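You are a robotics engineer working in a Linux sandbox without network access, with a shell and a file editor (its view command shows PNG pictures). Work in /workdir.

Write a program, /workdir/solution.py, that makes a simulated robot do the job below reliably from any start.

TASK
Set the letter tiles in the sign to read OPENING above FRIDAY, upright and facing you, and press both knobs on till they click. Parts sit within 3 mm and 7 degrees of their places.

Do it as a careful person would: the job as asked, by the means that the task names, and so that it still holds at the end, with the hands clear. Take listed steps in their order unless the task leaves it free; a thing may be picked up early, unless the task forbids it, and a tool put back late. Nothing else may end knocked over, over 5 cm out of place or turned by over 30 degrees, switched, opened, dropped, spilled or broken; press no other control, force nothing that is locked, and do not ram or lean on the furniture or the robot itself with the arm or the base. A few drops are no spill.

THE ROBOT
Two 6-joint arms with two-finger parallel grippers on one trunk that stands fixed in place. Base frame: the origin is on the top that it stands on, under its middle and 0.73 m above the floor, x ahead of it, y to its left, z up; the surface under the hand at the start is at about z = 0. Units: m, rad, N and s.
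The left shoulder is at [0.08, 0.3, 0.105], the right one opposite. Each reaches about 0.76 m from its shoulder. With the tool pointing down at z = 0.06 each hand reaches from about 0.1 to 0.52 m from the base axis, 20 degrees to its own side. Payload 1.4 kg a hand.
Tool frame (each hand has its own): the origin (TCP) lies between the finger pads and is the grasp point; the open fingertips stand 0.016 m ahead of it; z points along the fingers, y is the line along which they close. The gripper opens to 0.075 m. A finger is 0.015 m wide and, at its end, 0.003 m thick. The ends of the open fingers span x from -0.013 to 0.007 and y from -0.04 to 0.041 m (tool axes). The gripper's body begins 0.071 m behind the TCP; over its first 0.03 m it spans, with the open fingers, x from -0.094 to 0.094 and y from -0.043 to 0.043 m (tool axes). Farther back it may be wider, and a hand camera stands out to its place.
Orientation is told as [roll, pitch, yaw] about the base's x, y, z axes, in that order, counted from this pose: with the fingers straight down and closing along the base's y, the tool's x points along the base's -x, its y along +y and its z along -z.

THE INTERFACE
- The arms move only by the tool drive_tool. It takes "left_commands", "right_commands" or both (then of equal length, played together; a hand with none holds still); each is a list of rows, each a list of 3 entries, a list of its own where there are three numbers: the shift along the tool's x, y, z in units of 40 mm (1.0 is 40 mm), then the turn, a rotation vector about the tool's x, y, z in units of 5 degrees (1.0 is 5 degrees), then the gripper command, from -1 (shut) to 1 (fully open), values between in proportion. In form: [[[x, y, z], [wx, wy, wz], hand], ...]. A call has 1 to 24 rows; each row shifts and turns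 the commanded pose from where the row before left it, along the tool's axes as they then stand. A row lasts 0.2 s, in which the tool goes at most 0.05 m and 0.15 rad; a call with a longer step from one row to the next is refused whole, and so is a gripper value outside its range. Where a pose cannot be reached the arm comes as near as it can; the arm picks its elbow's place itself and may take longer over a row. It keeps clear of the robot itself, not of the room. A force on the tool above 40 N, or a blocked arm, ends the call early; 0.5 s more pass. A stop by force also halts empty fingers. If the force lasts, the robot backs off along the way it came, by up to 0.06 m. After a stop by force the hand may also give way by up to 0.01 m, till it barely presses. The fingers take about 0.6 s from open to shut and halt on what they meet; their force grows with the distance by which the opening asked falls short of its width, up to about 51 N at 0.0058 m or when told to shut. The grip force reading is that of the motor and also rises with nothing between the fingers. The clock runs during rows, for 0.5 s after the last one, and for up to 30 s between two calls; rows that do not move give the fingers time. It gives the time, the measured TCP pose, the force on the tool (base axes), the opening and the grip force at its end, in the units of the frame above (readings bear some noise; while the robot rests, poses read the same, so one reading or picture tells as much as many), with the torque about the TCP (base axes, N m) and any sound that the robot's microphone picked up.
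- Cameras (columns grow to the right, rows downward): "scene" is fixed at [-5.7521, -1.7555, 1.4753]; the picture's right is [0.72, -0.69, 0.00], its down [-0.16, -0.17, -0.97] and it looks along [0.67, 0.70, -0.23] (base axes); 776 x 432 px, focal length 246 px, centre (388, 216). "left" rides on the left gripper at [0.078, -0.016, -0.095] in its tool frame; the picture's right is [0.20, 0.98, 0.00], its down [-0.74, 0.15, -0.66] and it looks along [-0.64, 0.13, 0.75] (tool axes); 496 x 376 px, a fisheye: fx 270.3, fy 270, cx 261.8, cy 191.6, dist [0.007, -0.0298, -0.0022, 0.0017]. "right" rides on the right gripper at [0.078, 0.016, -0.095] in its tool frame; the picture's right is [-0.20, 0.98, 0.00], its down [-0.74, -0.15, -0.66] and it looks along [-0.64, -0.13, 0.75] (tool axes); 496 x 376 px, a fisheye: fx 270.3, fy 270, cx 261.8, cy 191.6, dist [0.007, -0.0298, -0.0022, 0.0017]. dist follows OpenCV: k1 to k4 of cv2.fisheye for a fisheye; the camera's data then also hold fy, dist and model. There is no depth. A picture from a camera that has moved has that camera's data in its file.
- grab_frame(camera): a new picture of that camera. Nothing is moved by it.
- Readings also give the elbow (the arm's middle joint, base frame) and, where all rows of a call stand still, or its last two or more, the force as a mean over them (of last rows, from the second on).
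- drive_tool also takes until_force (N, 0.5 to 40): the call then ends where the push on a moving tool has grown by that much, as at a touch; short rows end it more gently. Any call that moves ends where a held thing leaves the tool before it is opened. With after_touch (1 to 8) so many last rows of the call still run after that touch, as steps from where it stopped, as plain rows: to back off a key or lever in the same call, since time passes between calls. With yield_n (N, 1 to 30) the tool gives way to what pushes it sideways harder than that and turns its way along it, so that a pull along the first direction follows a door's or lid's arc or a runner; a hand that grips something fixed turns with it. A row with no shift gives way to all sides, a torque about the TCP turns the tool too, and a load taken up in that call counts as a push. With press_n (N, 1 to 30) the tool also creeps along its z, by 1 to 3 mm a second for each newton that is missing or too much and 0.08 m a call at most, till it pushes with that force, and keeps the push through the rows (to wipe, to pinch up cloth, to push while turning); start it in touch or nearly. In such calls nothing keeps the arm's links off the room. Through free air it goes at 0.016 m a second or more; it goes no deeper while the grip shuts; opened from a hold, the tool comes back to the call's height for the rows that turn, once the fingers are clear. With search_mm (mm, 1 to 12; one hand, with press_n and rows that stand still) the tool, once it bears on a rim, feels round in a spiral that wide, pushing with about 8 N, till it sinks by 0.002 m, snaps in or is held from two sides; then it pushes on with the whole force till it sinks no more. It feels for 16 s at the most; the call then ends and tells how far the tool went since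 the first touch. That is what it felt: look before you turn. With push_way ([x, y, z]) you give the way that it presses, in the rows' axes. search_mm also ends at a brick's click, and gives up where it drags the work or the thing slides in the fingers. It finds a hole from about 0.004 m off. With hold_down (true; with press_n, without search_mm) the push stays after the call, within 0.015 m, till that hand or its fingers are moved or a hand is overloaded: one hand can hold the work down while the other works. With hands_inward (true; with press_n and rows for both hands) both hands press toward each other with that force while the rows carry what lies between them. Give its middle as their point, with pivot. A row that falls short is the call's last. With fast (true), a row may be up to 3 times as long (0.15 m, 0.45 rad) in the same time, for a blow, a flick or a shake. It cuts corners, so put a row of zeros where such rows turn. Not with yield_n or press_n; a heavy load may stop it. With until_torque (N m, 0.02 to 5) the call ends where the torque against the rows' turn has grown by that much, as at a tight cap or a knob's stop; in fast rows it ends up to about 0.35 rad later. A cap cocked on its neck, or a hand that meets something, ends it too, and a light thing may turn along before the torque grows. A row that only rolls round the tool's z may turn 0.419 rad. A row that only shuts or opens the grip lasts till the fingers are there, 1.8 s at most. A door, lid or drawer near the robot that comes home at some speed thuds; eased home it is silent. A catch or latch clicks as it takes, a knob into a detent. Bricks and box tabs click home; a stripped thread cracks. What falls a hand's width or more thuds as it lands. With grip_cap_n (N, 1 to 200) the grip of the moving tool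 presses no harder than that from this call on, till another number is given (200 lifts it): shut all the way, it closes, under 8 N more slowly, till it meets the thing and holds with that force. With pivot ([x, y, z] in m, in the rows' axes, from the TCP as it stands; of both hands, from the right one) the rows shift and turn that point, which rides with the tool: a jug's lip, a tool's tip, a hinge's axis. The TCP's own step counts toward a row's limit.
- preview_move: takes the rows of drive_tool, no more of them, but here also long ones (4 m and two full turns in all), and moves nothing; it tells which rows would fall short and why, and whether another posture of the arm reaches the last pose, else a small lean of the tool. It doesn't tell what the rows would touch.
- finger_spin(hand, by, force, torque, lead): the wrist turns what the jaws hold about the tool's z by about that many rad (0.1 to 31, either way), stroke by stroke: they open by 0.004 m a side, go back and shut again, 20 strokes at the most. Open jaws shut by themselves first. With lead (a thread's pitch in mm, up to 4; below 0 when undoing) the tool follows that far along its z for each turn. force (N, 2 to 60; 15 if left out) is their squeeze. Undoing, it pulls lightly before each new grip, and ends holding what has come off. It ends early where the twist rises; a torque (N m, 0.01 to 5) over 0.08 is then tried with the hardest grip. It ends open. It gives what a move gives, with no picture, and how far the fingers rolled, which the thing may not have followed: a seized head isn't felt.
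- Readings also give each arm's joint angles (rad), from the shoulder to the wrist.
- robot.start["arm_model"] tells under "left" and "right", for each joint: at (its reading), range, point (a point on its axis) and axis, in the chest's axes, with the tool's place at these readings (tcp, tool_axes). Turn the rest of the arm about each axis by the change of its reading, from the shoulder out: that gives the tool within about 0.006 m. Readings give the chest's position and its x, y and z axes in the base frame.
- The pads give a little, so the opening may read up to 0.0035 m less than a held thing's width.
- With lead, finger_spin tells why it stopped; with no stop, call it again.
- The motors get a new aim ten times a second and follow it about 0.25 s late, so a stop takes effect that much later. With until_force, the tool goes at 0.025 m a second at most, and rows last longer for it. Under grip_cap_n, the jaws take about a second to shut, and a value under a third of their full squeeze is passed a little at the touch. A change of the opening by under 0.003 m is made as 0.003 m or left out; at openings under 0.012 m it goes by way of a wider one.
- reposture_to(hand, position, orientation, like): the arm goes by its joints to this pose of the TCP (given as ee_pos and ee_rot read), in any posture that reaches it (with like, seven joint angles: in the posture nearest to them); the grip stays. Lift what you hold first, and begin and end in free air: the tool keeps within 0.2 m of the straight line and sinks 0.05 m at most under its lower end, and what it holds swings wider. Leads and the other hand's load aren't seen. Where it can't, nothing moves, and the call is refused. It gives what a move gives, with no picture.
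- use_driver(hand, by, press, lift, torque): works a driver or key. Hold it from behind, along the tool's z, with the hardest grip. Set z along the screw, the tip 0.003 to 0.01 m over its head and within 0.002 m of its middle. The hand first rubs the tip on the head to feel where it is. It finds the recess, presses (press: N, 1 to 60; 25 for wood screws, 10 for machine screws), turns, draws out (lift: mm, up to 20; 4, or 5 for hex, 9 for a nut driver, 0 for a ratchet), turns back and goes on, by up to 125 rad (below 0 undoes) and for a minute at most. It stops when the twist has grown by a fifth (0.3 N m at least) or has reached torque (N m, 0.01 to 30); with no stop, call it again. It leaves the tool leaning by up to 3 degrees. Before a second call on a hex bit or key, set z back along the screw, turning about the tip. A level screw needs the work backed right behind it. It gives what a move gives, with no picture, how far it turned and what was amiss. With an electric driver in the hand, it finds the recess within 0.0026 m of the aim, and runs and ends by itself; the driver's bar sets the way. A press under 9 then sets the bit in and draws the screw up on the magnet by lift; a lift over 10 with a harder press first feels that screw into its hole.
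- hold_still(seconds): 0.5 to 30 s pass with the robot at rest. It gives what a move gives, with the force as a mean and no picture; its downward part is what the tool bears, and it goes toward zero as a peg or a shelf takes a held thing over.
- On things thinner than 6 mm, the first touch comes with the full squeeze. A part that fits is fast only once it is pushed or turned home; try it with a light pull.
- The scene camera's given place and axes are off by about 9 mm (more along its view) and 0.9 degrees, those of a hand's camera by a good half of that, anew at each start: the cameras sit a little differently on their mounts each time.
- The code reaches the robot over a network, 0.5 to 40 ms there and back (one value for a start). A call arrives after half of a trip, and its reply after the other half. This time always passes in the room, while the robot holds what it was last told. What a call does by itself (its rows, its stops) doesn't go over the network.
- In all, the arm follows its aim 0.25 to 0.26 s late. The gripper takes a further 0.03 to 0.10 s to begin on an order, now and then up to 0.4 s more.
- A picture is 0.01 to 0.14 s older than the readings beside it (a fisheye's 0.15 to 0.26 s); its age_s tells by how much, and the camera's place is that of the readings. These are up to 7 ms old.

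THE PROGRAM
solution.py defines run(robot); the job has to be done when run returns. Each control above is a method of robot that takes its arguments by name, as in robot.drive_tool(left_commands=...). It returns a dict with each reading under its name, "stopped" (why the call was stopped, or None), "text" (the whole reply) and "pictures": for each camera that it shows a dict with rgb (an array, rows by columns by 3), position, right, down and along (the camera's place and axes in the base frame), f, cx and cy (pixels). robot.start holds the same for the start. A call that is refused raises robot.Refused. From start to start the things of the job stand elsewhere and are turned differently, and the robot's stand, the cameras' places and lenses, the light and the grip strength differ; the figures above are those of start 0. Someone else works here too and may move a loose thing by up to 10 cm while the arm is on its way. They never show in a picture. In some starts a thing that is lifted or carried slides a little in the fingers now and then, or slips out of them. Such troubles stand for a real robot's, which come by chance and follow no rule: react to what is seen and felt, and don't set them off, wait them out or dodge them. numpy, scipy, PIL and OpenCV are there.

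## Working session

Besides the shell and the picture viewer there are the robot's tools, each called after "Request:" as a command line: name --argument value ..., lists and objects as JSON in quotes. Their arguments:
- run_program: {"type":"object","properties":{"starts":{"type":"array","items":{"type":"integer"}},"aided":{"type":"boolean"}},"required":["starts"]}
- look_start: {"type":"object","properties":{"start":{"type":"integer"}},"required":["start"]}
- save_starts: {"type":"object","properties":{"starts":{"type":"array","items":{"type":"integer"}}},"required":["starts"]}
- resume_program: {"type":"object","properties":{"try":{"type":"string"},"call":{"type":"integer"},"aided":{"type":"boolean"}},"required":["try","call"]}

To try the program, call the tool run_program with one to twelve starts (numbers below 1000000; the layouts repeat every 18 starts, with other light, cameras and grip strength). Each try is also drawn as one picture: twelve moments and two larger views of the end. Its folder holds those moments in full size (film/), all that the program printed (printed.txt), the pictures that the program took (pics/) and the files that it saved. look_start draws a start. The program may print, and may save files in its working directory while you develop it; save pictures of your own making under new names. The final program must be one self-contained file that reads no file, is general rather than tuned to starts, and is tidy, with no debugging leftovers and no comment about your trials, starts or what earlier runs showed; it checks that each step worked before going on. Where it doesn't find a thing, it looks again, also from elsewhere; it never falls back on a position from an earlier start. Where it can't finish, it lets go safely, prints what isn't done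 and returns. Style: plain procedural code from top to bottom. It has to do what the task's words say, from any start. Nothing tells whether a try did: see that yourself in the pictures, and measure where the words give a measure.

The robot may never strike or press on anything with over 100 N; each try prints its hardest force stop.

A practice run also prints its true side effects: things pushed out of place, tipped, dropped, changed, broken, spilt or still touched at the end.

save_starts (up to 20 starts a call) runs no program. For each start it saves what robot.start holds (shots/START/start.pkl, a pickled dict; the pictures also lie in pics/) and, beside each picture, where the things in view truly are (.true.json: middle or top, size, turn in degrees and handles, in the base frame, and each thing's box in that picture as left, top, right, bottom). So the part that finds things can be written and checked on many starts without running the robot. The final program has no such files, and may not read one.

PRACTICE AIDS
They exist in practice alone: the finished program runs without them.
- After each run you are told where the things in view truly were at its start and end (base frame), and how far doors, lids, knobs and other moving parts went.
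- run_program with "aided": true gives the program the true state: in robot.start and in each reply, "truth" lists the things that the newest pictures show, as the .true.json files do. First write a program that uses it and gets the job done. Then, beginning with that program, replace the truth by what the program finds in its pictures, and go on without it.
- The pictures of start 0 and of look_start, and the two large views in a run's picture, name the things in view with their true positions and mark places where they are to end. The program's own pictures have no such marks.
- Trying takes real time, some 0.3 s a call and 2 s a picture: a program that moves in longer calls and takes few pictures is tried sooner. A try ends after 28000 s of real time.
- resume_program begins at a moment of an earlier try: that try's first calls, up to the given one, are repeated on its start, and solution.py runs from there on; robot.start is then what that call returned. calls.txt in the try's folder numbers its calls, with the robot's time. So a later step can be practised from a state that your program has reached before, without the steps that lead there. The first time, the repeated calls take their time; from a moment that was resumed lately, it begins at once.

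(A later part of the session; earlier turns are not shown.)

```bash
cd /workdir; cat src/p7_move.py
```

```text
# ---------------------------------------------------------------- moving

SHUT = 0.0

# By how many degrees each joint trails its command: through friction, through friction under load, through the
# weight of the hand and that of a knob (each for a lever of 0.1 m), and otherwise.
TRAIL = np.array([[0.4, 0, 0, 0, 0], [0.33, 0.29, 0, -0.15, 0], [0.72, 0.07, 0, -0.1, 0],
                  [0.65, 0.28, 0, -0.9, 0], [0.59, 0.6, 0, 0.8, 0], [0.62, 0, 0, 0, 0]])
TRAIL_SPREAD = np.array([[0.1, 0, 0, 0, 0.12], [0.2, 0.08, 0.06, 0.08, 0.2], [0.25, 0.05, 0.06, 0.08, 0.22],
                         [0.12, 0.12, 0.3, 0.45, 0.2], [0.1, 0.2, 0.45, 0.45, 0.12], [0.1, 0, 0, 0, 0.18]])


def take_reply(reply):
    W.reply = reply
    W.clicks += "snap" in str(reply.get("heard"))
    for hand in SIDE:
        W.q[hand] = np.delete(reply[hand + "_joint angles"], 2)
        W.opening[hand] = reply[hand + "_opening"]


def lag_of(hand):
    return W.command[hand] - W.q[hand]


def joints_now(hand):
    """The joint angles beyond their play."""
    return W.q[hand] - (USUAL_PLAY + arm_state(hand)[PLAY]) * np.clip(lag_of(hand) / FRICTION, -1, 1)


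def tool_now(hand):
    return true_pose(hand, W.q[hand], lag_of(hand))


def held(hand):
    return next((part for part in W.parts if part.where == hand), None)


def play(commands, **options):
    """Send lists of joint commands, one for each moving hand. Gives why it stopped early, or None."""
    length = max(len(rows) for rows in commands.values())
    for first in range(0, length, 24):
        arguments = {}
        for hand, targets in commands.items():
            rows = []
            for k in range(first, min(first + 24, length)):
                q = targets[min(k, len(targets) - 1)]
                step = log6(inv(forward(hand, W.command[hand])) @ forward(hand, q))
                rows.append([(step[3:] / 0.04).tolist(), (step[:3] / (5 * DEG)).tolist(), W.grip[hand] / 0.0375 - 1])
                W.command[hand] = q
            arguments[hand + "_commands"] = rows
        try:
            take_reply(W.robot.drive_tool(**arguments, **options))
            reason = W.reply["stopped"] or next((line for line in W.reply["text"].splitlines()
                                                 if "out of reach" in line or "leant on" in line and not W.leaning), None)
        except W.robot.Refused as refusal:
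            reason = str(refusal)
        W.leaning = "leant on" in W.reply["text"]
        if reason:
            for hand in commands:
                W.command[hand] = W.q[hand].copy()
                W.adrift.add(hand)
            return reason
    return None


def steps_between(hand, a, b, move, turn):
    middle = forward(hand, (a + b) / 2)
    halves = [log6(inv(middle) @ forward(hand, q)) for q in (a, b)]
    return max(1, math.ceil(max(sum(norm(v[3:]) for v in halves) / move, sum(norm(v[:3]) for v in halves) / turn,
                                np.abs(b - a).max() / turn / 1.5)))


def trail_terms(hand, q, way):
    """What makes each joint trail its command when it moves this way, in the order of the columns of TRAIL."""
    part, own = held(hand), levers(hand, q) / 0.1
    weight = 0 if part is None else 1 if part.shape is KNOB else 0.3
    return np.stack([way, way * np.abs(own), own, weight * levers(hand, q, (0, 0, 0)) / 0.1, np.ones(6)], 1)


def lead_for(hand, q, way):
    """How far each command has to be ahead of its joint to move it this way."""
    return (trail_terms(hand, q, way) * W.trail[hand]).sum(1) * DEG + way * (USUAL_PLAY + arm_state(hand)[PLAY])


def learn_trail(hand, step):
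    """After a step through free air, the commands' lead over the readings shows how the joints trail."""
    terms = trail_terms(hand, W.q[hand], np.sign(step))
    for j in np.flatnonzero(np.abs(step) > 0.1 * DEG):
        cov = W.trail_cov[hand][j] + np.diag(0.15 * TRAIL_SPREAD[j]) ** 2
        gain = cov @ terms[j] / (terms[j] @ cov @ terms[j] + 0.27 ** 2)
        W.trail[hand][j] += gain * np.clip(lag_of(hand)[j] / DEG - terms[j] @ W.trail[hand][j], -2, 2)
        W.trail_cov[hand][j] = cov - np.outer(gain, terms[j] @ cov)


def commands_through(hand, goals, pace):
    """Commands that lead each joint by what it trails, so that the arm itself passes through the goals."""
    q = joints_now(hand)
    lead, command, commands = W.command[hand] - q, W.command[hand], []
    for k, goal in enumerate(goals):
        way = np.sign(goal - q) * (np.abs(goal - q) > 0.07 * DEG)
        goal, needed = np.where(way, goal, q), lead_for(hand, goal, way)
        if k == 0 and np.abs(goal - q).max() < 4 * DEG:
            needed += way * np.clip(way * (lead - needed), 0, 0.8 * DEG)
        band = [lead_for(hand, goal, np.full(6, sign * 1.2)) for sign in (-1, 1)]
        lead = np.where(way, needed, np.clip(lead, *band))
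        count = steps_between(hand, q, goal, pace, pace * 3.3)
        shares = np.arange(1, count + 1) / count
        if count > 3:
            shares = np.r_[0.4 / count, shares]
        if k == len(goals) - 1:
            shares = np.r_[shares[:-1], 1 - np.array([0.7] if count == 1 else [0.45, 0.12]) / count, 1]
        first_lead = np.where(way, lead + lead_for(hand, q, way) - lead_for(hand, goal, way), lead)
        for share in shares:
            target = np.clip((q + first_lead) * (1 - share) + (goal + lead) * share, LOWEST + 0.002, HIGHEST - 0.002)
            parts = steps_between(hand, command, target, 0.046, 0.135)
            commands += [command + (target - command) * (j + 1) / parts for j in range(parts)]
            command = target
        q = goal
    return commands


def move(hand, goals, pace=0.014, free=True):
    """Take the arm through joint goals at so many metres a row, and let it come to rest; free tells that it touches nothing."""
    step = goals[-1] - ([joints_now(hand)] + goals)[-2]
    commands = commands_through(hand, goals, pace)
    reason = play({hand: commands + commands[-1:]})
    part = held(hand)
    if part and (W.opening[hand] < 3 * MM or "left the tool" in str(reason)):
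        lose(part)
        raise Trouble(f"{part.name} slipped out of the {hand} hand")
    if reason:
        raise Trouble(f"the {hand} arm was stopped: {reason}")
    note("   move", (goals[-1] - joints_now(hand)) / DEG, lag_of(hand) / DEG, step / DEG)
    if free and norm(W.reply[hand + "_wrist_force"]) < 9:
        learn_trail(hand, step)


def correction(hand, load, goal, slack):
    """Joint angles that bring a frame on the tool to its goal by as few joints as will do, since each lands a little off."""
    def error(q):
        return log6(inv(goal) @ true_pose(hand, q, lag) @ load) / slack

    lag, best = lag_of(hand), (math.inf, None)
    way, now = lag - lead_for(hand, W.q[hand], np.zeros(6)), error(W.q[hand])
    J = np.transpose([(error(W.q[hand] + 1e-4 * axis) - now) / 1e-4 for axis in np.eye(6)])
    for used in itertools.product((0, 1), repeat=6):
        step = np.linalg.lstsq(J * used, -now, rcond=1e-6)[0]
        scatter = norm(J.T) * used * np.where(step * way > 0, 0.1, 0.17) * DEG
        beyond = max(0, min(spare(W.q[hand]), 1.2 * DEG) - spare(W.q[hand] + step)) / (0.1 * DEG)
        best = min(best, (norm(now + J @ step) ** 2 + norm(scatter) ** 2 + beyond ** 2, step), key=lambda trial: trial[0])
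    return joints_now(hand) + best[1]


def nudge(hand, load, goal, slack, free=True):
    move(hand, [correction(hand, load, goal, slack)], 0.008, free)


def joints_or_trouble(hand, T):
    q = joints_for(hand, T)
    if spare(q) < -1.5 * DEG:
        raise Trouble(f"the {hand} arm does not reach")
    return q


def follow(hand, poses, pace=0.018, free=True):
    move(hand, [joints_or_trouble(hand, T) for T in poses], pace, free)


def set_grip(hand, opening, rows=3, **options):
    W.grip[hand] = opening
    play({hand: [W.command[hand]] * rows}, **options)


def ease(hand):
    """Stop pushing on what the hand touches."""
    play({hand: [W.q[hand] + lead_for(hand, W.q[hand], np.zeros(6))] * 2})


def load_balls(hand):
    """The hand and what it carries, as balls."""
    part = held(hand)
    balls = hand_balls(hand, max(W.grip[hand], W.opening[hand]))
    return np.concatenate([balls, part_balls(part, part.pose)]) if part else balls


def raised(q):
    return np.r_[q[0], HOME[1:5], q[5]]


def route(hand, goal):
    """Joint goals that lead there clear of everything, with more room the farther they are from both ends."""
    room, balls, start = obstacles(hand, other=W.q[OTHER[hand]]), load_balls(hand), joints_now(hand)
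    ends = [(forward(hand, q)[:3, 3], arm_gap(room, hand, q, balls)) for q in (start, goal)]

    def margin(goals, floor):
        worst = 1.0
        for a, b in zip([start] + goals, goals):
            count = steps_between(hand, a, b, 0.012, 0.1)
            for q in np.linspace(a, b, count + 1)[1:]:
                need = min([0.02] + [clear + 0.12 * norm(forward(hand, q)[:3, 3] - at) for at, clear in ends])
                worst = min(worst, arm_gap(room, hand, q, balls) - need + 0.002)
                if worst <= floor:
                    return worst
        return worst

    ways = [[goal], [raised((start + goal) / 2), goal], [raised(start), goal], [raised(goal), goal],
            [raised(start), raised(goal), goal]]
    random, best = np.random.default_rng(1), (-1.0, None)
    for attempt in range(160):
        if attempt < len(ways):
            goals = ways[attempt]
        else:
            vias = [q + (raised(q) - q) * random.uniform(0.2, 1) + random.normal(size=6) * 9 * DEG for q in (start, goal)]
            goals = [vias[0], raised(vias[0]), raised(vias[1]), vias[1], goal] if attempt % 2 else vias + [goal]
            if min(spare(q) for q in goals[:-1]) < 2 * DEG:
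                continue
        best = max(best, (margin(goals, best[0]), goals), key=lambda trial: trial[0])
        if best[0] >= 0:
            break
    if best[0] < -0.008:
        raise Trouble(f"no clear way for the {hand} arm")
    return best[1]


def resync(hand):
    """After an early stop, make sure that the arm's command is the one that is kept here."""
    if hand in W.adrift:
        T = forward(hand, W.q[hand])
        R = T[:3, :3] @ DOWN
        angles = [math.atan2(R[2, 1], R[2, 2]), -math.asin(R[2, 0]), math.atan2(R[1, 0], R[0, 0])]
        try:
            reply = W.robot.reposture_to(hand=hand, position=T[:3, 3].tolist(), orientation=angles,
                                         like=np.insert(W.q[hand], 2, 0).tolist())
        except W.robot.Refused:
            return
        W.command[hand] = W.q[hand].copy()
        W.adrift.discard(hand)
        take_reply(reply)


def travel(hand, goal):
    """Go to these joint angles through free air."""
    resync(hand)
    move(hand, route(hand, goal), 0.03 if held(hand) else 0.04)


def withdraw(hand):
    """Rise straight out of whatever the hand is among."""
    resync(hand)
    T = tool_now(hand)
    if T[2, 3] < 0.18:
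        across = unit(np.cross(UP, T[:3, 3] - foot(hand)))
        poses = column(hand, T, T[:3, 3], across, [0.015, 0.03, 0.045, 0.06], 0)
        if poses:
            follow(hand, poses)


def park(hand):
    """Take a hand out of the other's way."""
    if np.abs(W.q[hand] - HOME).max() > 10 * DEG:
        travel(hand, HOME)


# ---------------------------------------------------------------- looking

def snap(hand):
    image = W.robot.grab_frame(camera=hand)["pictures"][hand]["rgb"]
    return Record(hand=hand, image=np.ascontiguousarray(image[::-1, ::-1, :3]), q=W.q[hand], lag=lag_of(hand),
                  opening=W.opening[hand], gripper=hand_shape(W.opening[hand]))


def look(hand):
    """Take a picture, and learn from it where the hand is and how it holds what it carries."""
    pic = snap(hand)
    develop(pic)
    age_rest(pic)
    if held(hand):
        (sight_held_tile if held(hand).shape is TILE else sight_held_knob)(pic, held(hand))
    names = sorted(W.found & {"sign", "left", "right"}, key=lambda name: norm(fixture_pose(name)[:3, 3] - tool_now(hand)[:3, 3]))
    pic.fits = {name: sight_fixture(pic, name) for name in names if norm(fixture_pose(name)[:3, 3] - tool_now(hand)[:3, 3]) < 0.45}
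    pic.camera = camera_pose(pic)
    return pic


def sees(pic, name):
    return bool(pic.fits.get(name)) and pic.fits[name].agrees


def about(point, cov):
    """The covariance of a pose that turns about this point and not about its origin."""
    lever = np.eye(6)
    lever[3:, :3] = np.cross(point, np.eye(3)).T
    return lever @ cov @ lever.T


def slide_of(pic, M, others):
    """How far a tile has slid down in the fingers from pose M in the camera: its lit side ends at its shaded top."""
    drops = np.arange(-8, 28, 0.25)
    x, z = np.meshgrid(np.linspace(-3, 3, 7), TILE_TALL / MM - drops)
    points = carry(M, np.stack([x, np.full(x.shape, math.copysign(22, inv(M)[1, 3])), z], -1) * MM)
    hidden = cast(unit(points[:, 3]), others[1:])[0] < norm(points[:, 3])
    bend = -258 * gaussian_filter1d(sample(pic.root, project(points)).mean((1, 2)), 2.2, order=2)
    bend *= ~maximum_filter(hidden, 25) | (drops < 2)
    drop = drops[bend.argmax()]
    clear = bend.max() > max(0.4, (1.3 + 0.4 * (abs(drop) > 3)) * bend[np.abs(drops - drop) > 2].max())
    pic.note = (drop, bend.max(), bend[np.abs(drops - drop) > 2].max())
    return (drop - 0.75) * MM * clear


def sight_held_tile(pic, tile):
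    """Measure how a tile sits in the fingers; it may have slid down and turned about the grip."""
    mount, others = W.mount[pic.hand], scenery(pic, [tile])
    tile.gripped = tile.gripped @ shift(0, 0, -slide_of(pic, inv(mount) @ tile.gripped, others))
    M, grip = inv(mount) @ tile.gripped, carry(inv(tile.gripped), (0, 0, 0.011))
    corner = np.array([0, math.copysign(TILE_WIDE / 2, inv(M)[1, 3]), TILE_TALL])
    square = np.cross(inv(M)[:3, 3] - corner, (1, 0, 0))
    firm = about(corner, spread(np.array([1, 0.4, 0.4]), np.array([0.3, 0.9, 0.2])))
    turning = about(corner + square * (grip[2] - corner[2]) / square[2], spread(np.array([6, 0, 0]), 0))
    seen, slid = (fit(pic, TILE, M, cov, others + [(TILE_SHADE, M)], reach) for cov, reach in ((firm, 3), (firm + turning, 12)))
    pic.note += (seen.support, slid.support, log6(inv(seen.M) @ slid.M)[0] / DEG)
    if slid.count > 80 and slid.support > seen.support + 0.045 and tilt_between(seen.M, slid.M) > 2 * DEG:
        seen, tile.gripped = slid, mount @ slid.M
    tile.pose, pic.held = mount @ seen.M, seen


def sight_held_knob(pic, knob):
    """Measure how a knob sits in the fingers; its ball may have rolled or slid between them."""
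    mount, others = W.mount[pic.hand], scenery(pic, [knob])
    M, free = inv(mount) @ knob.gripped, 1 - np.abs(knob.gripped[1, :3])
    turns = [np.r_[unit(inv(M)[:3, 3] * (1, 1, 0)) * turn * DEG, 0, 0, 0] for turn in (0, -5, 5, -10, 10)]
    seen = max((fit(pic, KNOB, M, spread(3 + 2 * free, 0.4 + free), others, 2, turn) for turn in turns),
               key=lambda trial: trial.support - 0.002 * trial.strain)
    slid = fit(pic, KNOB, M, spread(9 - 4 * free, 0.4 + 4 * free), others, 12)
    moved = project(carry(slid.M, KNOB_BALLS[:, :3])) - project(carry(seen.M, KNOB_BALLS[:, :3]))
    pic.note = (seen.support, slid.support, norm(moved))
    if slid.support > seen.support + 0.045 and norm(moved).max() > 3:
        seen, knob.gripped = slid, mount @ slid.M
    knob.pose, pic.held = mount @ seen.M, seen


def aslant(angle):
    """The pose in its slot of a tile that stands on one corner."""
    return frame(rx(angle), (0, 0, TILE_WIDE / 2 * abs(math.sin(angle))))


def sight_seated(pic, tile, loose=0.0):
    """Measure how a tile stands in its slot; in a holder it may lean."""
    seat = inv(pic.camera) @ seat_pose(tile.seat)
    cov = spread(np.array([0.5 + loose, 5, 1.5]), np.array([1, 1.2, 0.6 + loose]))
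    leans = [0] if tile.seat.fixture == "sign" else [0, -8 * DEG, 8 * DEG]
    trials = [fit(pic, TILE, seat @ aslant(tile.slant), cov, scenery(pic, [tile]), 5, np.array([0, lean, 0, 0, 0, 0])) for lean in leans]
    seen = max(trials, key=lambda trial: trial.good)
    if seen.good > 0.4:
        tile.pose = inv(seat) @ seen.M
    return seen


def view_quality(hand, tool, points, normal, things):
    """How well the camera would show each of some points from this tool pose: 0 where hidden, 1 where well."""
    camera = tool @ W.mount[hand]
    at = carry(inv(camera), points)
    depth = cast(unit(at), [(things[0], inv(W.mount[hand]))] + [(solids, inv(camera) @ T) for solids, T in things[1:]])[0]
    facing = (unit(camera[:3, 3] - points) @ normal).clip(0, None)
    return in_view(project(at), 12) * (depth > norm(at) - 0.008) * np.minimum(1, facing * 0.33 / norm(at))


def world_things(opening, without=()):
    things = [hand_shape(opening)] + [(FIXTURES[name], fixture_pose(name)) for name in sorted(W.found)]
    return things + [(part.shape, pose_of(part)) for part in W.parts
                     if part.where in ("seated", "loose") and not any(part is other for other in without)]


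def best_view(points, normal, known, without=()):
    """The hand and joint angles that add most to what is known of these points, and what would be known then."""
    best, things = (0.0, None, None, known), world_things(0.075, without)
    target = np.average(points, 0, 1.01 - known)
    for hand in [hand for hand in SIDE if not held(hand)]:
        room, balls = obstacles(hand), hand_balls(hand, 0.075)
        radial = math.atan2(*(target - foot(hand))[1::-1])
        for heading in radial + np.arange(-90, 91, 22.5) * DEG:
            for slant, off, distance in [(s * DEG, o * DEG, d) for s in (15, 35, 55) for o in (20, 38) for d in (0.2, 0.26, 0.34)]:
                eye = target - distance * (rz(heading) @ (math.sin(slant), 0, -math.cos(slant)))
                T = tool_pose(eye, heading, slant - off) @ shift(*-W.mount[hand][:3, 3])
                q = joints_for(hand, T)
                if spare(q) > 4 * DEG and arm_gap(room, hand, q, balls) > 0.025:
                    quality = np.maximum(known, view_quality(hand, T, points, normal, things))
                    best = max(best, (np.sum(quality - known), hand, q, quality), key=lambda trial: trial[0])
    return best[1:]


def look_from(hand, q):
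    park(OTHER[hand])
    W.grip[hand] = 0.075
    travel(hand, q)
    return look(hand)
```

```bash
cd /workdir; awk '$1<=454' runs/020_start146/log.txt | grep -v "   move" | cut -c1-170 | grep -v "stripe\|hover" | head -170; cat src/p7s_survey.py
```

```text
  36 loose the first knob 72 0.86 0.35 1.00 65 0.30 [325.3 431.0 10.7] [-0.68 -0.73 0.11]
  36 loose the second knob 72 0.85 0.40 1.00 37 1.83 [477.0 -393.5 14.8] [0.64 -0.76 0.10]
  41 inspected left [0.85 0.99 1.00 1.00 0.61 0.73 0.78] [0.85 0.99 1.00 1.00 0.61 0.73 0.78] [0.88 0.97 0.81 0.95 0.98 1.00 0.98]
  46 inspected right [1.00 1.00 1.00 1.00 0.86 1.00 1.00] [1.00 1.00 1.00 1.00 0.86 1.00 1.00] [0.94 0.96 0.94 0.72 0.71 0.99 0.97]
  46 letters DNAIRGOYP-IEFN [0.83 0.88 0.82 0.98 0.77 0.82 0.86 0.93 0.82 0.83 0.94 0.71 0.58 0.90]
  46 PRINT tile P: from right 1.2 to sign 2.6 with the right hand
  48 pick right tile P [-0.2 1.2 -0.9] 0.62 0.24 [-0.02 -0.48 -0.41]
  50 pick right tile P [-1.9 5.8 -0.7] 0.33 0.14
  51 pick right tile P [0.2 1.5 0.5] 0.33 0.14
  56 seat right tile P sign 2.6 [5.7 5.7 90.3] [0.6 -6.4 0.5] 0.97 0.83 0.75 1.98 0.40 0.31 0.29 0.73
  58 seat right tile P sign 2.6 [-1.7 0.5 22.7] [5.9 -0.0 -0.0] 0.85 0.80 0.75 2.08 0.53 0.32 0.32 1.24
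  61   entered [-1.0 -1.0 9.8] [3.2 0.1 0.3] [-2.2 -0.6 -0.6]
  62   pushed [-0.3 1.2 -0.0 -1.5 -0.7 0.8] [-2.0 -1.5 0.5]
  66 left tile P [-0.29 0.08 0.89] [0.28 0.20 -0.19] 0.75
  66 PRINT tile P: from sign 2.6 to sign 1.2 with the right hand
  69 pick right tile P [3.8 -3.7 1.8] 0.97 0.32 [-0.04 -0.13 0.60]
  71 pick right tile P [-3.4 -1.0 1.1] 0.92 0.30
  72 pick right tile P [0.6 0.4 -1.4] 0.92 0.30
  77 seat right tile P sign 1.2 [-4.9 -0.7 88.9] [-0.2 -5.2 -0.0] 0.98 0.91 0.75 2.63 0.20 0.30 0.31 1.36
  79 seat right tile P sign 1.2 [1.7 -2.6 24.6] [-6.0 -0.3 0.0] 0.92 0.89 0.75 2.17 0.27 0.32 0.33 1.50
  81   entered [-1.2 -0.8 5.5] [-3.6 0.3 0.2] [1.5 2.8 2.5]
  82   pushed [0.3 -0.1 0.1 -0.8 -0.7 2.1] [3.4 2.3 2.5]
  86 left tile P [-0.31 0.03 -0.12] [-0.5 0.1 1.2] 0.93
  86 PRINT tile F: from right 2.2 to sign 2.6 with the right hand
  89 pick right tile F [-5.0 0.2 -1.1] 0.85 0.40 [0.00 0.12 0.10]
  91 pick right tile F [-0.9 3.7 -0.4] 0.52 0.18
  92 pick right tile F [-0.4 1.2 -1.5] 0.52 0.18
  97 seat right tile F sign 2.6 [-2.4 1.7 88.3] [0.6 -3.6 -0.2] 0.98 0.86 0.75 1.85 0.40 0.32 0.32 0.36
  99 seat right tile F sign 2.6 [-2.0 1.1 23.0] [5.8 -0.4 0.0] 0.82 0.81 0.75 2.04 0.42 0.33 0.32 0.47
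 101   entered [-0.7 -0.4 12.1] [3.4 -0.1 0.1] [-2.0 -0.5 -0.6]
 102   pushed [-0.0 0.8 0.5 -1.4 0.6 1.7] [-3.1 -1.5 3.5]
 106 left tile F [-0.69 0.12 0.34] [0.04 0.34 0.29] 0.79
 106 PRINT tile F: from sign 2.6 to sign 2.1 with the right hand
 109 pick right tile F [1.6 2.1 1.1] 0.96 0.31 [-0.1 0.3 1.3]
 111 pick right tile F [-3.5 -2.3 1.2] 0.75 0.27
 112 pick right tile F [1.6 -0.8 -1.1] 0.75 0.27
 117 seat right tile F sign 2.1 [-4.7 -4.1 88.2] [-0.9 -1.2 0.3] 0.90 0.97 0.75 1.95 0.28 0.37 0.37 0.42
 119 seat right tile F sign 2.1 [-0.5 -2.5 23.3] [-5.8 -0.1 -0.1] 0.88 0.89 0.75 2.09 0.32 0.38 0.38 1.26
 120   entered [-1.3 -1.7 5.0] [-3.9 0.3 0.1] [2.5 2.7 -0.5]
 121   pushed [-0.4 -1.8 -0.1 -0.7 -0.9 1.3] [2.1 3.3 2.2]
 125 left tile F [-0.32 0.09 -0.24] [-0.36 0.52 0.64] 0.95
 125 PRINT tile N: from right 2.3 to sign 1.6 with the right hand
 128 pick right tile N [-2.4 -8.5 2.9] 0.70 0.29 [0.00 -0.23 -0.29]
 130 pick right tile N [-0.5 1.0 0.8] 0.72 0.27
 135 seat right tile N sign 1.6 [-1.1 -1.0 88.6] [-0.3 -10.1 -0.0] 0.97 0.59 0.50 1.37 0.10 0.31 0.32 -0.27
 137 seat right tile N sign 1.6 [0.6 1.7 23.4] [6.1 -0.3 0.4] 0.82 0.53 1.00 1.51 0.12 0.27 0.27 0.47
 138   entered [1.1 -0.1 9.5] [3.6 -0.1 0.2] [-1.8 -0.7 -0.2]
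 139   pushed [-0.2 0.5 -0.6 1.3 -1.1 0.6] [-3.7 -1.2 0.3]
 143 left tile N [0.44 -0.06 -0.08] [-0.21 0.78 -0.50] 0.82
 143 PRINT tile E: from right 2.1 to sign 2.6 with the right hand
 145 pick right tile E [-0.5 -5.2 2.7] 0.91 0.36 [-0.04 0.19 -0.30]
 147 pick right tile E [-0.6 0.8 2.0] 0.66 0.27
 152 seat right tile E sign 2.6 [-1.4 -2.2 88.9] [-0.6 -4.1 0.0] 0.98 0.87 0.75 1.99 0.34 0.32 0.32 -0.22
 154 seat right tile E sign 2.6 [1.1 1.0 22.4] [5.6 -0.3 0.2] 0.90 0.75 0.75 2.19 0.19 0.34 0.34 0.00
 156   entered [0.2 -0.5 10.1] [3.5 0.1 -0.0] [-2.5 -0.8 -0.2]
 157   pushed [0.0 0.4 0.1 -0.1 0.0 2.2] [-3.2 -0.8 3.9]
 161 left tile E [-0.69 0.07 0.82] [0.07 0.44 -0.36] 0.79
 161 PRINT tile E: from sign 2.6 to sign 1.3 with the right hand
 164 pick right tile E [2.1 -1.1 1.4] 0.96 0.30 [0.0 -0.1 1.3]
 166 pick right tile E [-2.4 0.6 1.3] 0.90 0.29
 167 pick right tile E [1.2 -0.1 0.1] 0.90 0.29
 172 seat right tile E sign 1.3 [-7.8 -4.8 87.0] [0.3 -2.9 -0.0] 0.97 0.91 0.75 2.28 0.13 0.25 0.26 0.69
 175 seat right tile E sign 1.3 [2.7 -0.3 21.2] [5.1 0.1 -0.0] 0.94 0.81 0.75 2.46 0.13 0.27 0.29 1.09
 177   entered [1.1 -0.5 7.7] [3.4 -0.3 0.2] [-3.1 -1.3 -1.2]
 178   pushed [0.07 -0.91 -0.25 0.08 -0.49 0.64] [-2.4 -2.6 -1.2]
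 182 left tile E [0.17 0.08 0.28] [-0.29 0.11 0.15] 0.98
 182 PRINT tile Y: from right 1.1 to sign 2.6 with the right hand
 185 pick right tile Y [2.9 -2.0 -1.1] 0.83 0.31 [-0.02 0.34 -0.34]
 187 pick right tile Y [1.4 3.6 1.2] 0.65 0.23
 188 pick right tile Y [1.0 0.4 -1.8] 0.65 0.23
 193 seat right tile Y sign 2.6 [6.6 3.5 86.9] [0.2 -5.1 0.1] 0.96 0.84 0.75 2.26 0.62 0.32 0.31 0.42
 195 seat right tile Y sign 2.6 [1.1 1.9 23.1] [6.1 -0.3 0.1] 0.86 0.79 0.75 2.46 0.18 0.33 0.32 0.45
 197   entered [0.7 -1.3 9.1] [3.3 0.1 0.0] [-2.2 0.0 -1.3]
 198   pushed [-0.7 0.1 -0.9 0.6 -0.7 1.2] [-2.8 -1.6 -0.1]
 202 left tile Y [-0.74 0.27 0.35] [-0.19 -0.01 -0.45] 0.77
 202 PRINT tile I: from right 1.4 to sign 1.5 with the right hand
 204 pick right tile I [0.7 -3.0 0.6] 0.88 0.38 [-0.04 -0.37 0.14]
 206 pick right tile I [0.64 0.53 0.34] 0.41 0.16
 211 seat right tile I sign 1.5 [-4.1 3.2 86.7] [1.1 -9.5 0.0] 0.87 0.60 0.50 1.34 0.10 0.29 0.29 0.95
 214 seat right tile I sign 1.5 [1.0 -3.1 24.1] [-5.7 0.0 -0.1] 0.88 0.56 0.50 1.14 0.09 0.27 0.27 0.97
 218   entered [0.4 -0.2 6.4] [-3.4 0.1 0.1] [2.3 1.6 0.7]
 219   pushed [-0.2 0.2 -0.1 -0.3 -0.6 -1.5] [2.8 0.9 1.1]
 223 left tile I [0.21 0.15 -0.07] [0.0 0.5 -1.0] 0.88
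 223 PRINT tile A: from left 1.3 to sign 2.5 with the left hand
 226 pick left tile A [2.5 3.0 -1.3] 0.63 0.24 [-0.00 -0.32 0.11]
 228 pick left tile A [-1.5 -1.3 -0.4] 0.65 0.15
 233 seat left tile A sign 2.5 [-1.3 -0.9 87.0] [-0.1 -18.0 -0.5] 0.90 0.97 0.75 1.83 0.16 0.34 0.34 -0.46
 237 seat left tile A sign 2.5 [4.7 -0.9 18.5] [-5.3 0.2 -0.0] 0.87 0.94 1.00 1.72 0.25 0.29 0.29 0.96
 239   entered [-1.3 3.0 7.7] [-3.0 -0.1 0.0] [-1.3 5.7 -2.7]
 240   pushed [-0.3 1.0 0.2 -2.6 2.7 -0.1] [-2.9 5.7 -1.4]
 244 left tile A [0.00 0.07 -0.17] [-0.35 0.60 -0.47] 1.00
 244 PRINT tile N: from left 1.2 to sign 1.4 with the left hand
 246 pick left tile N [1.8 2.2 -0.0] 0.72 0.25 [-0.07 -0.64 0.11]
 248 pick left tile N [0.0 0.3 2.2] 0.51 0.16
 253 seat left tile N sign 1.4 [-2.6 0.0 87.4] [-0.3 -14.0 -0.6] 0.96 0.83 1.00 1.77 0.16 0.29 0.30 -1.27
 256 seat left tile N sign 1.4 [3.3 -1.4 20.7] [-5.5 0.0 0.0] 0.86 0.92 0.75 1.68 0.14 0.32 0.32 -5.33
 260   entered [-0.3 1.0 15.3] [-3.8 -0.2 0.1] [-3.2 5.0 0.8]
 261   blocked 15.77 0.00
 263 seat left tile N sign 1.4 [-0.0 -3.1 20.9] [-7.3 0.4 -0.1] 0.97 0.87 0.75 1.52 0.33 0.33 0.35 2.43
 268   entered [0.6 -0.4 15.0] [-5.3 -0.2 0.0] [-2.9 5.8 -0.6]
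 269   blocked 14.93 0.00
 271 seat left tile N sign 1.4 [2.0 -2.8 22.7] [-6.4 0.5 -0.0] 1.00 0.87 1.00 1.60 0.15 0.32 0.30 -1.65
 275   entered [0.1 -2.5 15.5] [-4.6 0.2 -0.1] [-3.8 4.3 -0.4]
 276   blocked 16.03 0.00
 278 seat left tile N sign 1.4 [0.2 -3.1 22.7] [-6.1 0.4 0.1] 0.99 0.91 0.75 1.73 0.16 0.32 0.32 0.48
 280   entered [0.7 -1.4 15.7] [-4.5 -0.4 0.1] [-2.8 5.1 -0.3]
 281   blocked 15.20 0.00
 283 seat left tile N sign 1.4 [0.4 -2.7 22.9] [-6.5 0.4 -0.0] 0.99 0.88 0.75 1.79 0.26 0.33 0.29 -4.89
 286   entered [-0.2 -2.7 16.3] [-4.7 -0.5 -0.3] [-2.6 5.0 1.0]
 287   blocked 15.48 0.00
 289 seat left tile N sign 1.4 [11.7 -4.5 19.8] [4.8 -8.2 0.4] 0.96 0.86 0.75 1.66 0.32 0.31 0.30 -0.77
 294   entered [12.8 -12.9 4.1] [1.0 -1.7 0.2] [-0.3 1.0 -1.4]
 296   pushed [-9.1 -8.9 -0.7 10.2 -4.6 4.6] [5.6 -5.7 3.7]
 297   pushed [-1.7 -3.6 0.2 10.8 0.5 6.2] [-0.1 3.5 -1.9]
 298   blocked 7.19 0.00
 300 seat left tile N sign 1.4 [-3.0 -3.6 22.9] [-10.4 0.2 -0.4] 0.90 0.87 0.75 1.57 0.35 0.32 0.32 -1.78
 302   entered [-1.4 3.6 12.1] [-5.1 -0.2 -0.1] [-3.2 2.8 -2.9]
 303   pushed [-0.0 -0.2 -0.0 -1.1 4.1 2.6] [-2.0 5.3 -2.8]
 304   pushed [0.6 -0.1 0.5 -0.6 4.0 1.9] [-2.7 5.0 -0.4]
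 308 left tile N [-0.33 0.04 -0.59] [-0.49 -0.69 -0.34] 1.00
 308 PRINT tile D: from left 1.1 to sign 2.4 with the left hand
 310 pick left tile D [-10.7 -4.4 0.6] 0.70 0.27 [-0.16 -0.81 0.87]
 314 pick left tile D [-0.3 -0.9 -1.5] 0.53 0.18
 320 seat left tile D sign 2.4 [0.4 -8.4 91.0] [-2.2 -0.6 -0.4] 0.98 0.92 1.00 1.56 0.14 0.28 0.30 -0.59
 324 seat left tile D sign 2.4 [-2.1 -2.9 21.8] [-5.2 0.5 0.0] 0.89 0.94 0.75 1.34 0.20 0.29 0.30 -1.57
 327   entered [-2.0 1.4 11.8] [-3.5 -0.1 -0.2] [-1.5 3.0 -1.8]
 328   pushed [-0.2 1.1 -0.3 -3.3 1.3 2.1] [-1.5 3.6 -2.1]
 330 REPLY None [('left hand out of reach, approached as far as the arm can', "row 1 (row 1: the arm can't take that pose from this posture; short by 0.0 m and 0.052 rad)
 332 left tile D [0.09 0.01 -0.12] [0.2 -4.1 -0.3] 0.89
 332 PRINT tile I: from left 1.4 to sign 2.3 with the left hand
 335 pick left tile I [-0.15 -0.82 -0.48] 0.61 0.24 [-0.03 -0.36 -0.99]
 337 pick left tile I [-1.6 -2.8 -2.0] 0.47 0.16
 342 seat left tile I sign 2.3 [1.6 -6.9 89.6] [-1.5 -4.4 -0.9] 0.88 0.97 0.00 0.84 0.35 0.37 0.37 -0.45
 346 seat left tile I sign 2.3 [-0.1 -1.3 21.7] [-5.5 0.5 0.0] 0.83 0.94 1.00 0.62 0.20 0.28 0.28 -1.09
 347   entered [-1.6 4.0 8.4] [-2.8 0.1 -0.0] [-2.2 4.3 -2.3]
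 348   pushed [0.0 1.4 0.2 -1.0 5.1 1.2] [-2.0 3.6 -1.6]
 352 left tile I [0.22 0.32 -0.62] [-0.9 -0.3 -1.0] 0.97
 352 PRINT tile G: from left 2.2 to sign 2.2 with the left hand
 354 pick left tile G [0.4 0.8 -3.0] 0.89 0.20 [0.0 -1.9 -0.9]
 356 pick left tile G [0.8 -0.5 1.0] 0.38 0.08
 361 seat left tile G sign 2.2 [0.9 -1.5 90.6] [-0.27 -0.34 -0.09] 0.98 0.95 0.50 0.91 0.20 0.35 0.35 -0.16
 364 seat left tile G sign 2.2 [-2.3 4.1 24.1] [6.8 0.8 -0.1] 0.89 0.93 0.50 0.87 0.34 0.33 0.32 -1.06
 366   entered [0.0 1.9 6.6] [3.9 0.2 0.2] [2.4 -3.2 0.1]
 367   pushed [0.4 -1.6 0.0 -0.3 1.0 1.4] [1.8 -3.2 1.8]
 371 left tile G [0.10 0.02 -0.19] [0.27 -0.05 -0.71] 0.98
 371 PRINT tile G: from sign 2.2 to sign 1.7 with the right hand
 375 pick right tile G [-2.2 -0.4 -0.7] 0.97 0.28 [-0.11 0.49 0.10]
 377 pick right tile G [-0.5 -1.9 0.8] 0.73 0.17
 382 seat right tile G sign 1.7 [1.6 -2.6 87.5] [0.3 -8.7 -0.1] 0.83 0.83 1.00 2.22 0.17 0.20 0.26 1.76
 385 seat right tile G sign 1.7 [0.6 -0.2 21.7] [5.2 0.2 0.1] 0.84 0.75 0.75 2.26 0.18 0.27 0.22 4.26
 387   entered [0.5 -3.6 4.8] [2.9 0.3 -0.3] [1.2 -0.3 1.2]
 388   pushed [-0.8 0.7 -0.2 -0.4 -2.9 -0.5] [0.7 -0.4 3.4]
 392 left tile G [0.17 0.08 0.19] [-0.36 0.17 0.16] 0.99
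 392 PRINT tile R: from left 2.1 to sign 2.2 with the left hand
 395 pick left tile R [2.3 2.0 -1.8] 0.84 0.21 [-0.0 -1.3 -0.3]
 397 pick left tile R [-0.9 -1.4 0.8] 0.44 0.15
 402 seat left tile R sign 2.2 [0.4 -4.2 88.7] [-0.85 -0.14 -0.24] 1.00 0.95 0.50 0.80 0.17 0.36 0.36 -0.16
 406 seat left tile R sign 2.2 [-1.7 3.1 23.6] [6.6 0.5 -0.2] 0.87 0.93 0.75 0.89 0.32 0.35 0.35 -1.63
 408   entered [-0.3 0.9 7.6] [3.8 0.0 -0.2] [2.3 -3.9 0.4]
 409   pushed [0.2 -1.7 0.5 0.6 1.8 1.7] [1.7 -2.9 0.9]
 413 left tile R [0.04 -0.03 0.01] [0.09 0.03 -0.33] 1.00
 413 PRINT tile O: from left 2.3 to sign 1.1 with the left hand
 415 pick left tile O [-2.8 1.9 -3.0] 0.43 0.19 [-0.0 -1.4 -0.1]
 417 pick left tile O [0.18 -0.57 0.51] 0.24 0.15
 422 seat left tile O sign 1.1 [-3.7 5.4 89.4] [0.7 -5.4 -0.0] 0.95 0.77 0.50 1.57 0.22 0.26 0.26 -1.01
 425 seat left tile O sign 1.1 [2.6 -3.3 22.0] [-6.2 0.3 -0.3] 0.99 0.82 0.75 1.12 0.26 0.29 0.29 0.07
 427   entered [0.1 3.1 7.0] [-3.0 0.1 -0.2] [-3.2 2.4 -1.6]
 428   pushed [0.3 -1.1 0.1 0.5 2.4 1.3] [-1.7 3.0 -2.2]
 432 left tile O [-0.00 0.11 -0.50] [-0.60 -0.28 -0.35] 0.98
 437 inspected sign [0.97 1.00 1.00 1.00 1.00 1.00 1.00 0.83 0.98 1.00 1.00 1.00 1.00] [0.97 1.00 1.00 1.00 1.00 1.00 1.00 0.83 0.98 1.00 1.00 1.00 1.00] [0.58 0.55 0.85 
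# ---------------------------------------------------------------- the survey

def arc(first, last):
    return [(13.5 * math.cos(a * DEG), 36 + 15 * math.sin(a * DEG)) for a in range(first, last + 1, 15)]


# The letters as strokes, and the height of the stripe over them, in millimetres from the middle of a tile's bottom.
STROKES = {
    "A": [[(-13, 21), (0, 51), (13, 21)], [(-8, 30), (8, 30)]],
    "D": [[(-11, 21.5), (-11, 50.5), (1, 50.5), (9, 46), (12, 36), (9, 26), (1, 21.5), (-11, 21.5)]],
    "E": [[(10, 50.5), (-10, 50.5), (-10, 21.5), (11, 21.5)], [(-10, 36), (9, 36)]],
    "F": [[(10, 50.5), (-9, 50.5), (-9, 21)], [(-9, 35), (9, 35)]],
    "G": [arc(45, 315) + [(12, 26), (12, 34), (4, 34)]],
    "I": [[(0, 21), (0, 51)]],
    "N": [[(-11, 21), (-11, 51), (11, 21), (11, 51)]],
    "O": [arc(0, 360)],
    "P": [[(-10, 21), (-10, 50.5), (4, 50.5), (10, 47), (11, 42), (10, 37), (4, 33.5), (-10, 33.5)]],
    "R": [[(-11, 21), (-11, 50.5), (4, 50.5), (10, 47), (10, 39), (4, 35), (-11, 35)], [(3, 35), (12, 21)]],
    "S": [[(10, 45), (6, 50), (-4, 51), (-9, 47), (-9, 41), (-3, 37.5), (5, 35), (11, 31), (10, 24), (3, 21), (-6, 22), (-11, 27)]],
    "Y": [[(-12, 51), (0, 35), (12, 51)], [(0, 35), (0, 21)]],
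}
LETTERS = sorted(STROKES)
STRIPE = 63
FACE_POINTS = np.array([(-4.5, y, z) for y in (-16, 16) for z in (20, 52)]) * MM


def glyph(letter):
    canvas = np.zeros((42 * 8, 38 * 8), np.uint8)
    lines = [np.int32([((x + 19) * 8, (57 - z) * 8) for x, z in stroke]) for stroke in STROKES[letter]]
    cv2.polylines(canvas, lines, False, 255, 50)
    return cv2.GaussianBlur(cv2.resize(canvas, (38, 42), interpolation=cv2.INTER_AREA).astype(np.float32), (0, 0), 1)


GLYPHS = [glyph(letter) for letter in LETTERS]


def face_of(pic, M, widths, heights):
    """The colours on the face of a tile at pose M in the camera, as logarithms."""
    y, z = np.meshgrid(widths, heights)
    pixels = project(carry(M, np.stack([np.full(y.shape, -4.5), y, z], -1) * MM))
    return np.log(sample(cv2.GaussianBlur(pic.image, (0, 0), 0.6), pixels) + np.float32(0.025))


def read_letter(pic, M):
    """How much the face of a tile looks like each letter."""
    face = face_of(pic, M, np.arange(21.5, -22, -1), np.arange(60.5, 11, -1))[..., 1]
    ink = cv2.dilate(cv2.GaussianBlur(face, (0, 0), 1), np.ones((1, 15))) - face
    return np.array([cv2.matchTemplate(ink, shape, cv2.TM_CCOEFF_NORMED).max() for shape in GLYPHS])


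def read_stripe(pic, tile):
    """The stripe along the top of a tile shows whether it is wedged in its slot, aslant or too high."""
    rises, slants = np.arange(16, -12, -0.5), np.arange(-12, 12.1, 0.5) * DEG
    face = face_of(pic, inv(pic.camera) @ seat_pose(tile.seat), np.arange(17, -17.5, -1), STRIPE + rises)
    red = cv2.morphologyEx(0.6 * face[..., 0] - face[..., 1], cv2.MORPH_TOPHAT, np.ones((13, 1))).clip(0, 0.4)
    shears = [np.array([[1, 0, 0], [-2 * math.tan(slant), 1, 34 * math.tan(slant)]]) for slant in slants]
    score = gaussian_filter([cv2.warpAffine(red, shear, red.shape[::-1]).mean(1) for shear in shears], (1, 1.5))
    i, j = np.unravel_index((score * (np.abs(rises - 4) < 9)).argmax(), score.shape)
    note("  stripe", tile.name, slants[i] / DEG, rises[j], score[i, j])
    if score[i, j] > 0.12:
        tile.wedged = abs(slants[i]) > 2.6 * DEG or rises[j] > 3
        tile.slant = slants[i] * tile.wedged


def inspect(name):
    """Look at the sign or a holder from the front, till each slot has been seen well, and read the tiles in it.

    A tile that isn't in its slot counts as lost.
    """
    seats = [seat for seat in W.seats if seat.fixture == name]
    known, shown, fits = np.zeros((3, len(seats)))
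    for _ in range(5):
        points, normal = np.concatenate([carry(seat_pose(seat), FACE_POINTS) for seat in seats]), -fixture_pose(name)[:3, 0]
        hand, q, _ = best_view(points, normal, np.repeat(np.where(known > 0.6, 1, known), 4))
        if hand is None or known.min() > 0.6:
            break
        pic = look_from(hand, q)
        if not sees(pic, name):
            place_fixture(name, W.state[FIXTURE_AT[name]].copy(), 0.015)
            if not sees(look(hand), name):
                continue
            pic = look(hand)
        quality = view_quality(hand, tool_now(hand), points, normal, world_things(0.075)).reshape(-1, 4).min(1)
        for k, tile in enumerate(map(occupant, seats)):
            if tile and name == "sign" and quality[k] > max(0.3, shown[k]):
                read_stripe(pic, tile)
            shown[k] = max(shown[k], quality[k])
            if tile and quality[k] > 0.15:
                fits[k] = max(fits[k], sight_seated(pic, tile, 1).good)
                scores = read_letter(pic, inv(pic.camera) @ pose_of(tile))
                tile.votes = tile.votes + scores * quality[k] ** 2
                tile.views += quality[k] ** 2
                quality[k] *= scores.max() > 0.65
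        known = np.maximum(known, quality)
    note("inspected", name, known, shown, fits)
    for k, tile in enumerate(map(occupant, seats)):
        if tile and shown[k] > 0.4 and fits[k] < 0.4 and known[k] == 0:
            tile.pose, tile.where = pose_of(tile), "lost"
    W.doubted.discard(name)


def give_letters():
    """Decide which tile shows which letter; one that the words don't need stays where it is."""
    tiles = [part for part in W.parts if part.shape is TILE]
    needed = "".join(WORDS)
    scores = np.array([tile.votes / (tile.views + 1e-6) for tile in tiles])
    merit = (2 * scores - scores.max(1, keepdims=True))[:, [LETTERS.index(letter) for letter in needed]]
    for i, j in zip(*linear_sum_assignment(-merit)):
        if scores[i, LETTERS.index(needed[j])] > 0.4:
            tiles[i].letter, tiles[i].name = needed[j], "tile " + needed[j]


def sweep(radius, height, pitch, swings, opening):
    """Swing both arms over the table side by side, and take a picture with each at every stop."""
    pics = []
    for swing in np.array(swings) * DEG:
        commands = {}
        for hand in SIDE:
            W.grip[hand] = opening
            q = inverse(hand, tool_pose(foot(hand) + rz(swing) @ (radius, 0, height), swing, pitch * DEG))
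            commands[hand] = commands_through(hand, [q], 0.04)
            commands[hand] += commands[hand][-1:]
        play(commands)
        pics += [snap(hand) for hand in SIDE]
    return pics


def rise_from_start():
    """The hands begin just above the tiles: go straight up before anything else."""
    commands = {}
    for hand in SIDE:
        T = forward(hand, W.q[hand])
        across = unit(np.cross(UP, T[:3, 3] - foot(hand)))
        poses = column(hand, T, T[:3, 3], across, [0.015, 0.03, 0.045, 0.06], 2 * DEG)
        goals = [joints_for(hand, pose) for pose in poses] or [W.q[hand]]
        commands[hand] = commands_through(hand, goals + [raised(goals[-1])], 0.02)
    play(commands)
    for hand in SIDE:
        resync(hand)


def survey():
    """Find the sign, the holders and what stands behind them, and learn each arm's errors on the way."""
    pics = []
    for near, far in (((0.17, 0.185, 9), (0.26, 0.215, 16)), ((0.2, 0.24, 20), (0.3, 0.2, 16))):
        pics += sweep(*near, (70, 42, 14, -14, -42, -70), 0.015) + sweep(*far, (-66, -33, 0, 33, 66), 0.075)
        W.palette = {hand: make_palette([pic.image for pic in pics if pic.hand == hand]) for hand in SIDE}
        for pic in pics:
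            develop(pic)
        for hand in SIDE:
            calibrate_mount(hand, pics)
        W.found = set()
        reset_filter()
        find_fixture("sign", pics, vote_volume(pics))
        if "sign" in W.found:
            for pic in showing(pics, "sign"):
                age_rest(pic)
                sight_fixture(pic, "sign")
            for hand in SIDE:
                find_fixture(hand, pics, vote_volume([pic for pic in pics if pic.hand == hand]))
        if W.found >= {"sign", "left", "right"}:
            break
    else:
        raise Trouble("the sign or a holder was not found")
    for pic in pics:
        age_rest(pic)
        for name in ("sign", "left", "right"):
            sight_fixture(pic, name, with_tiles(name))
        pic.camera = camera_pose(pic)
    volume = vote_volume(pics)
    for name in ("drawing", "carton"):
        find_fixture(name, pics, volume)
    W.table = gaussian_filter(np.float32(volume[TABLE, 0] > 0.1), 2)
    return pics
```

```bash
cd /workdir/dev; python3 rv.py 020_start146 "[515,565,576]" ro
```

```text
(no output)
```

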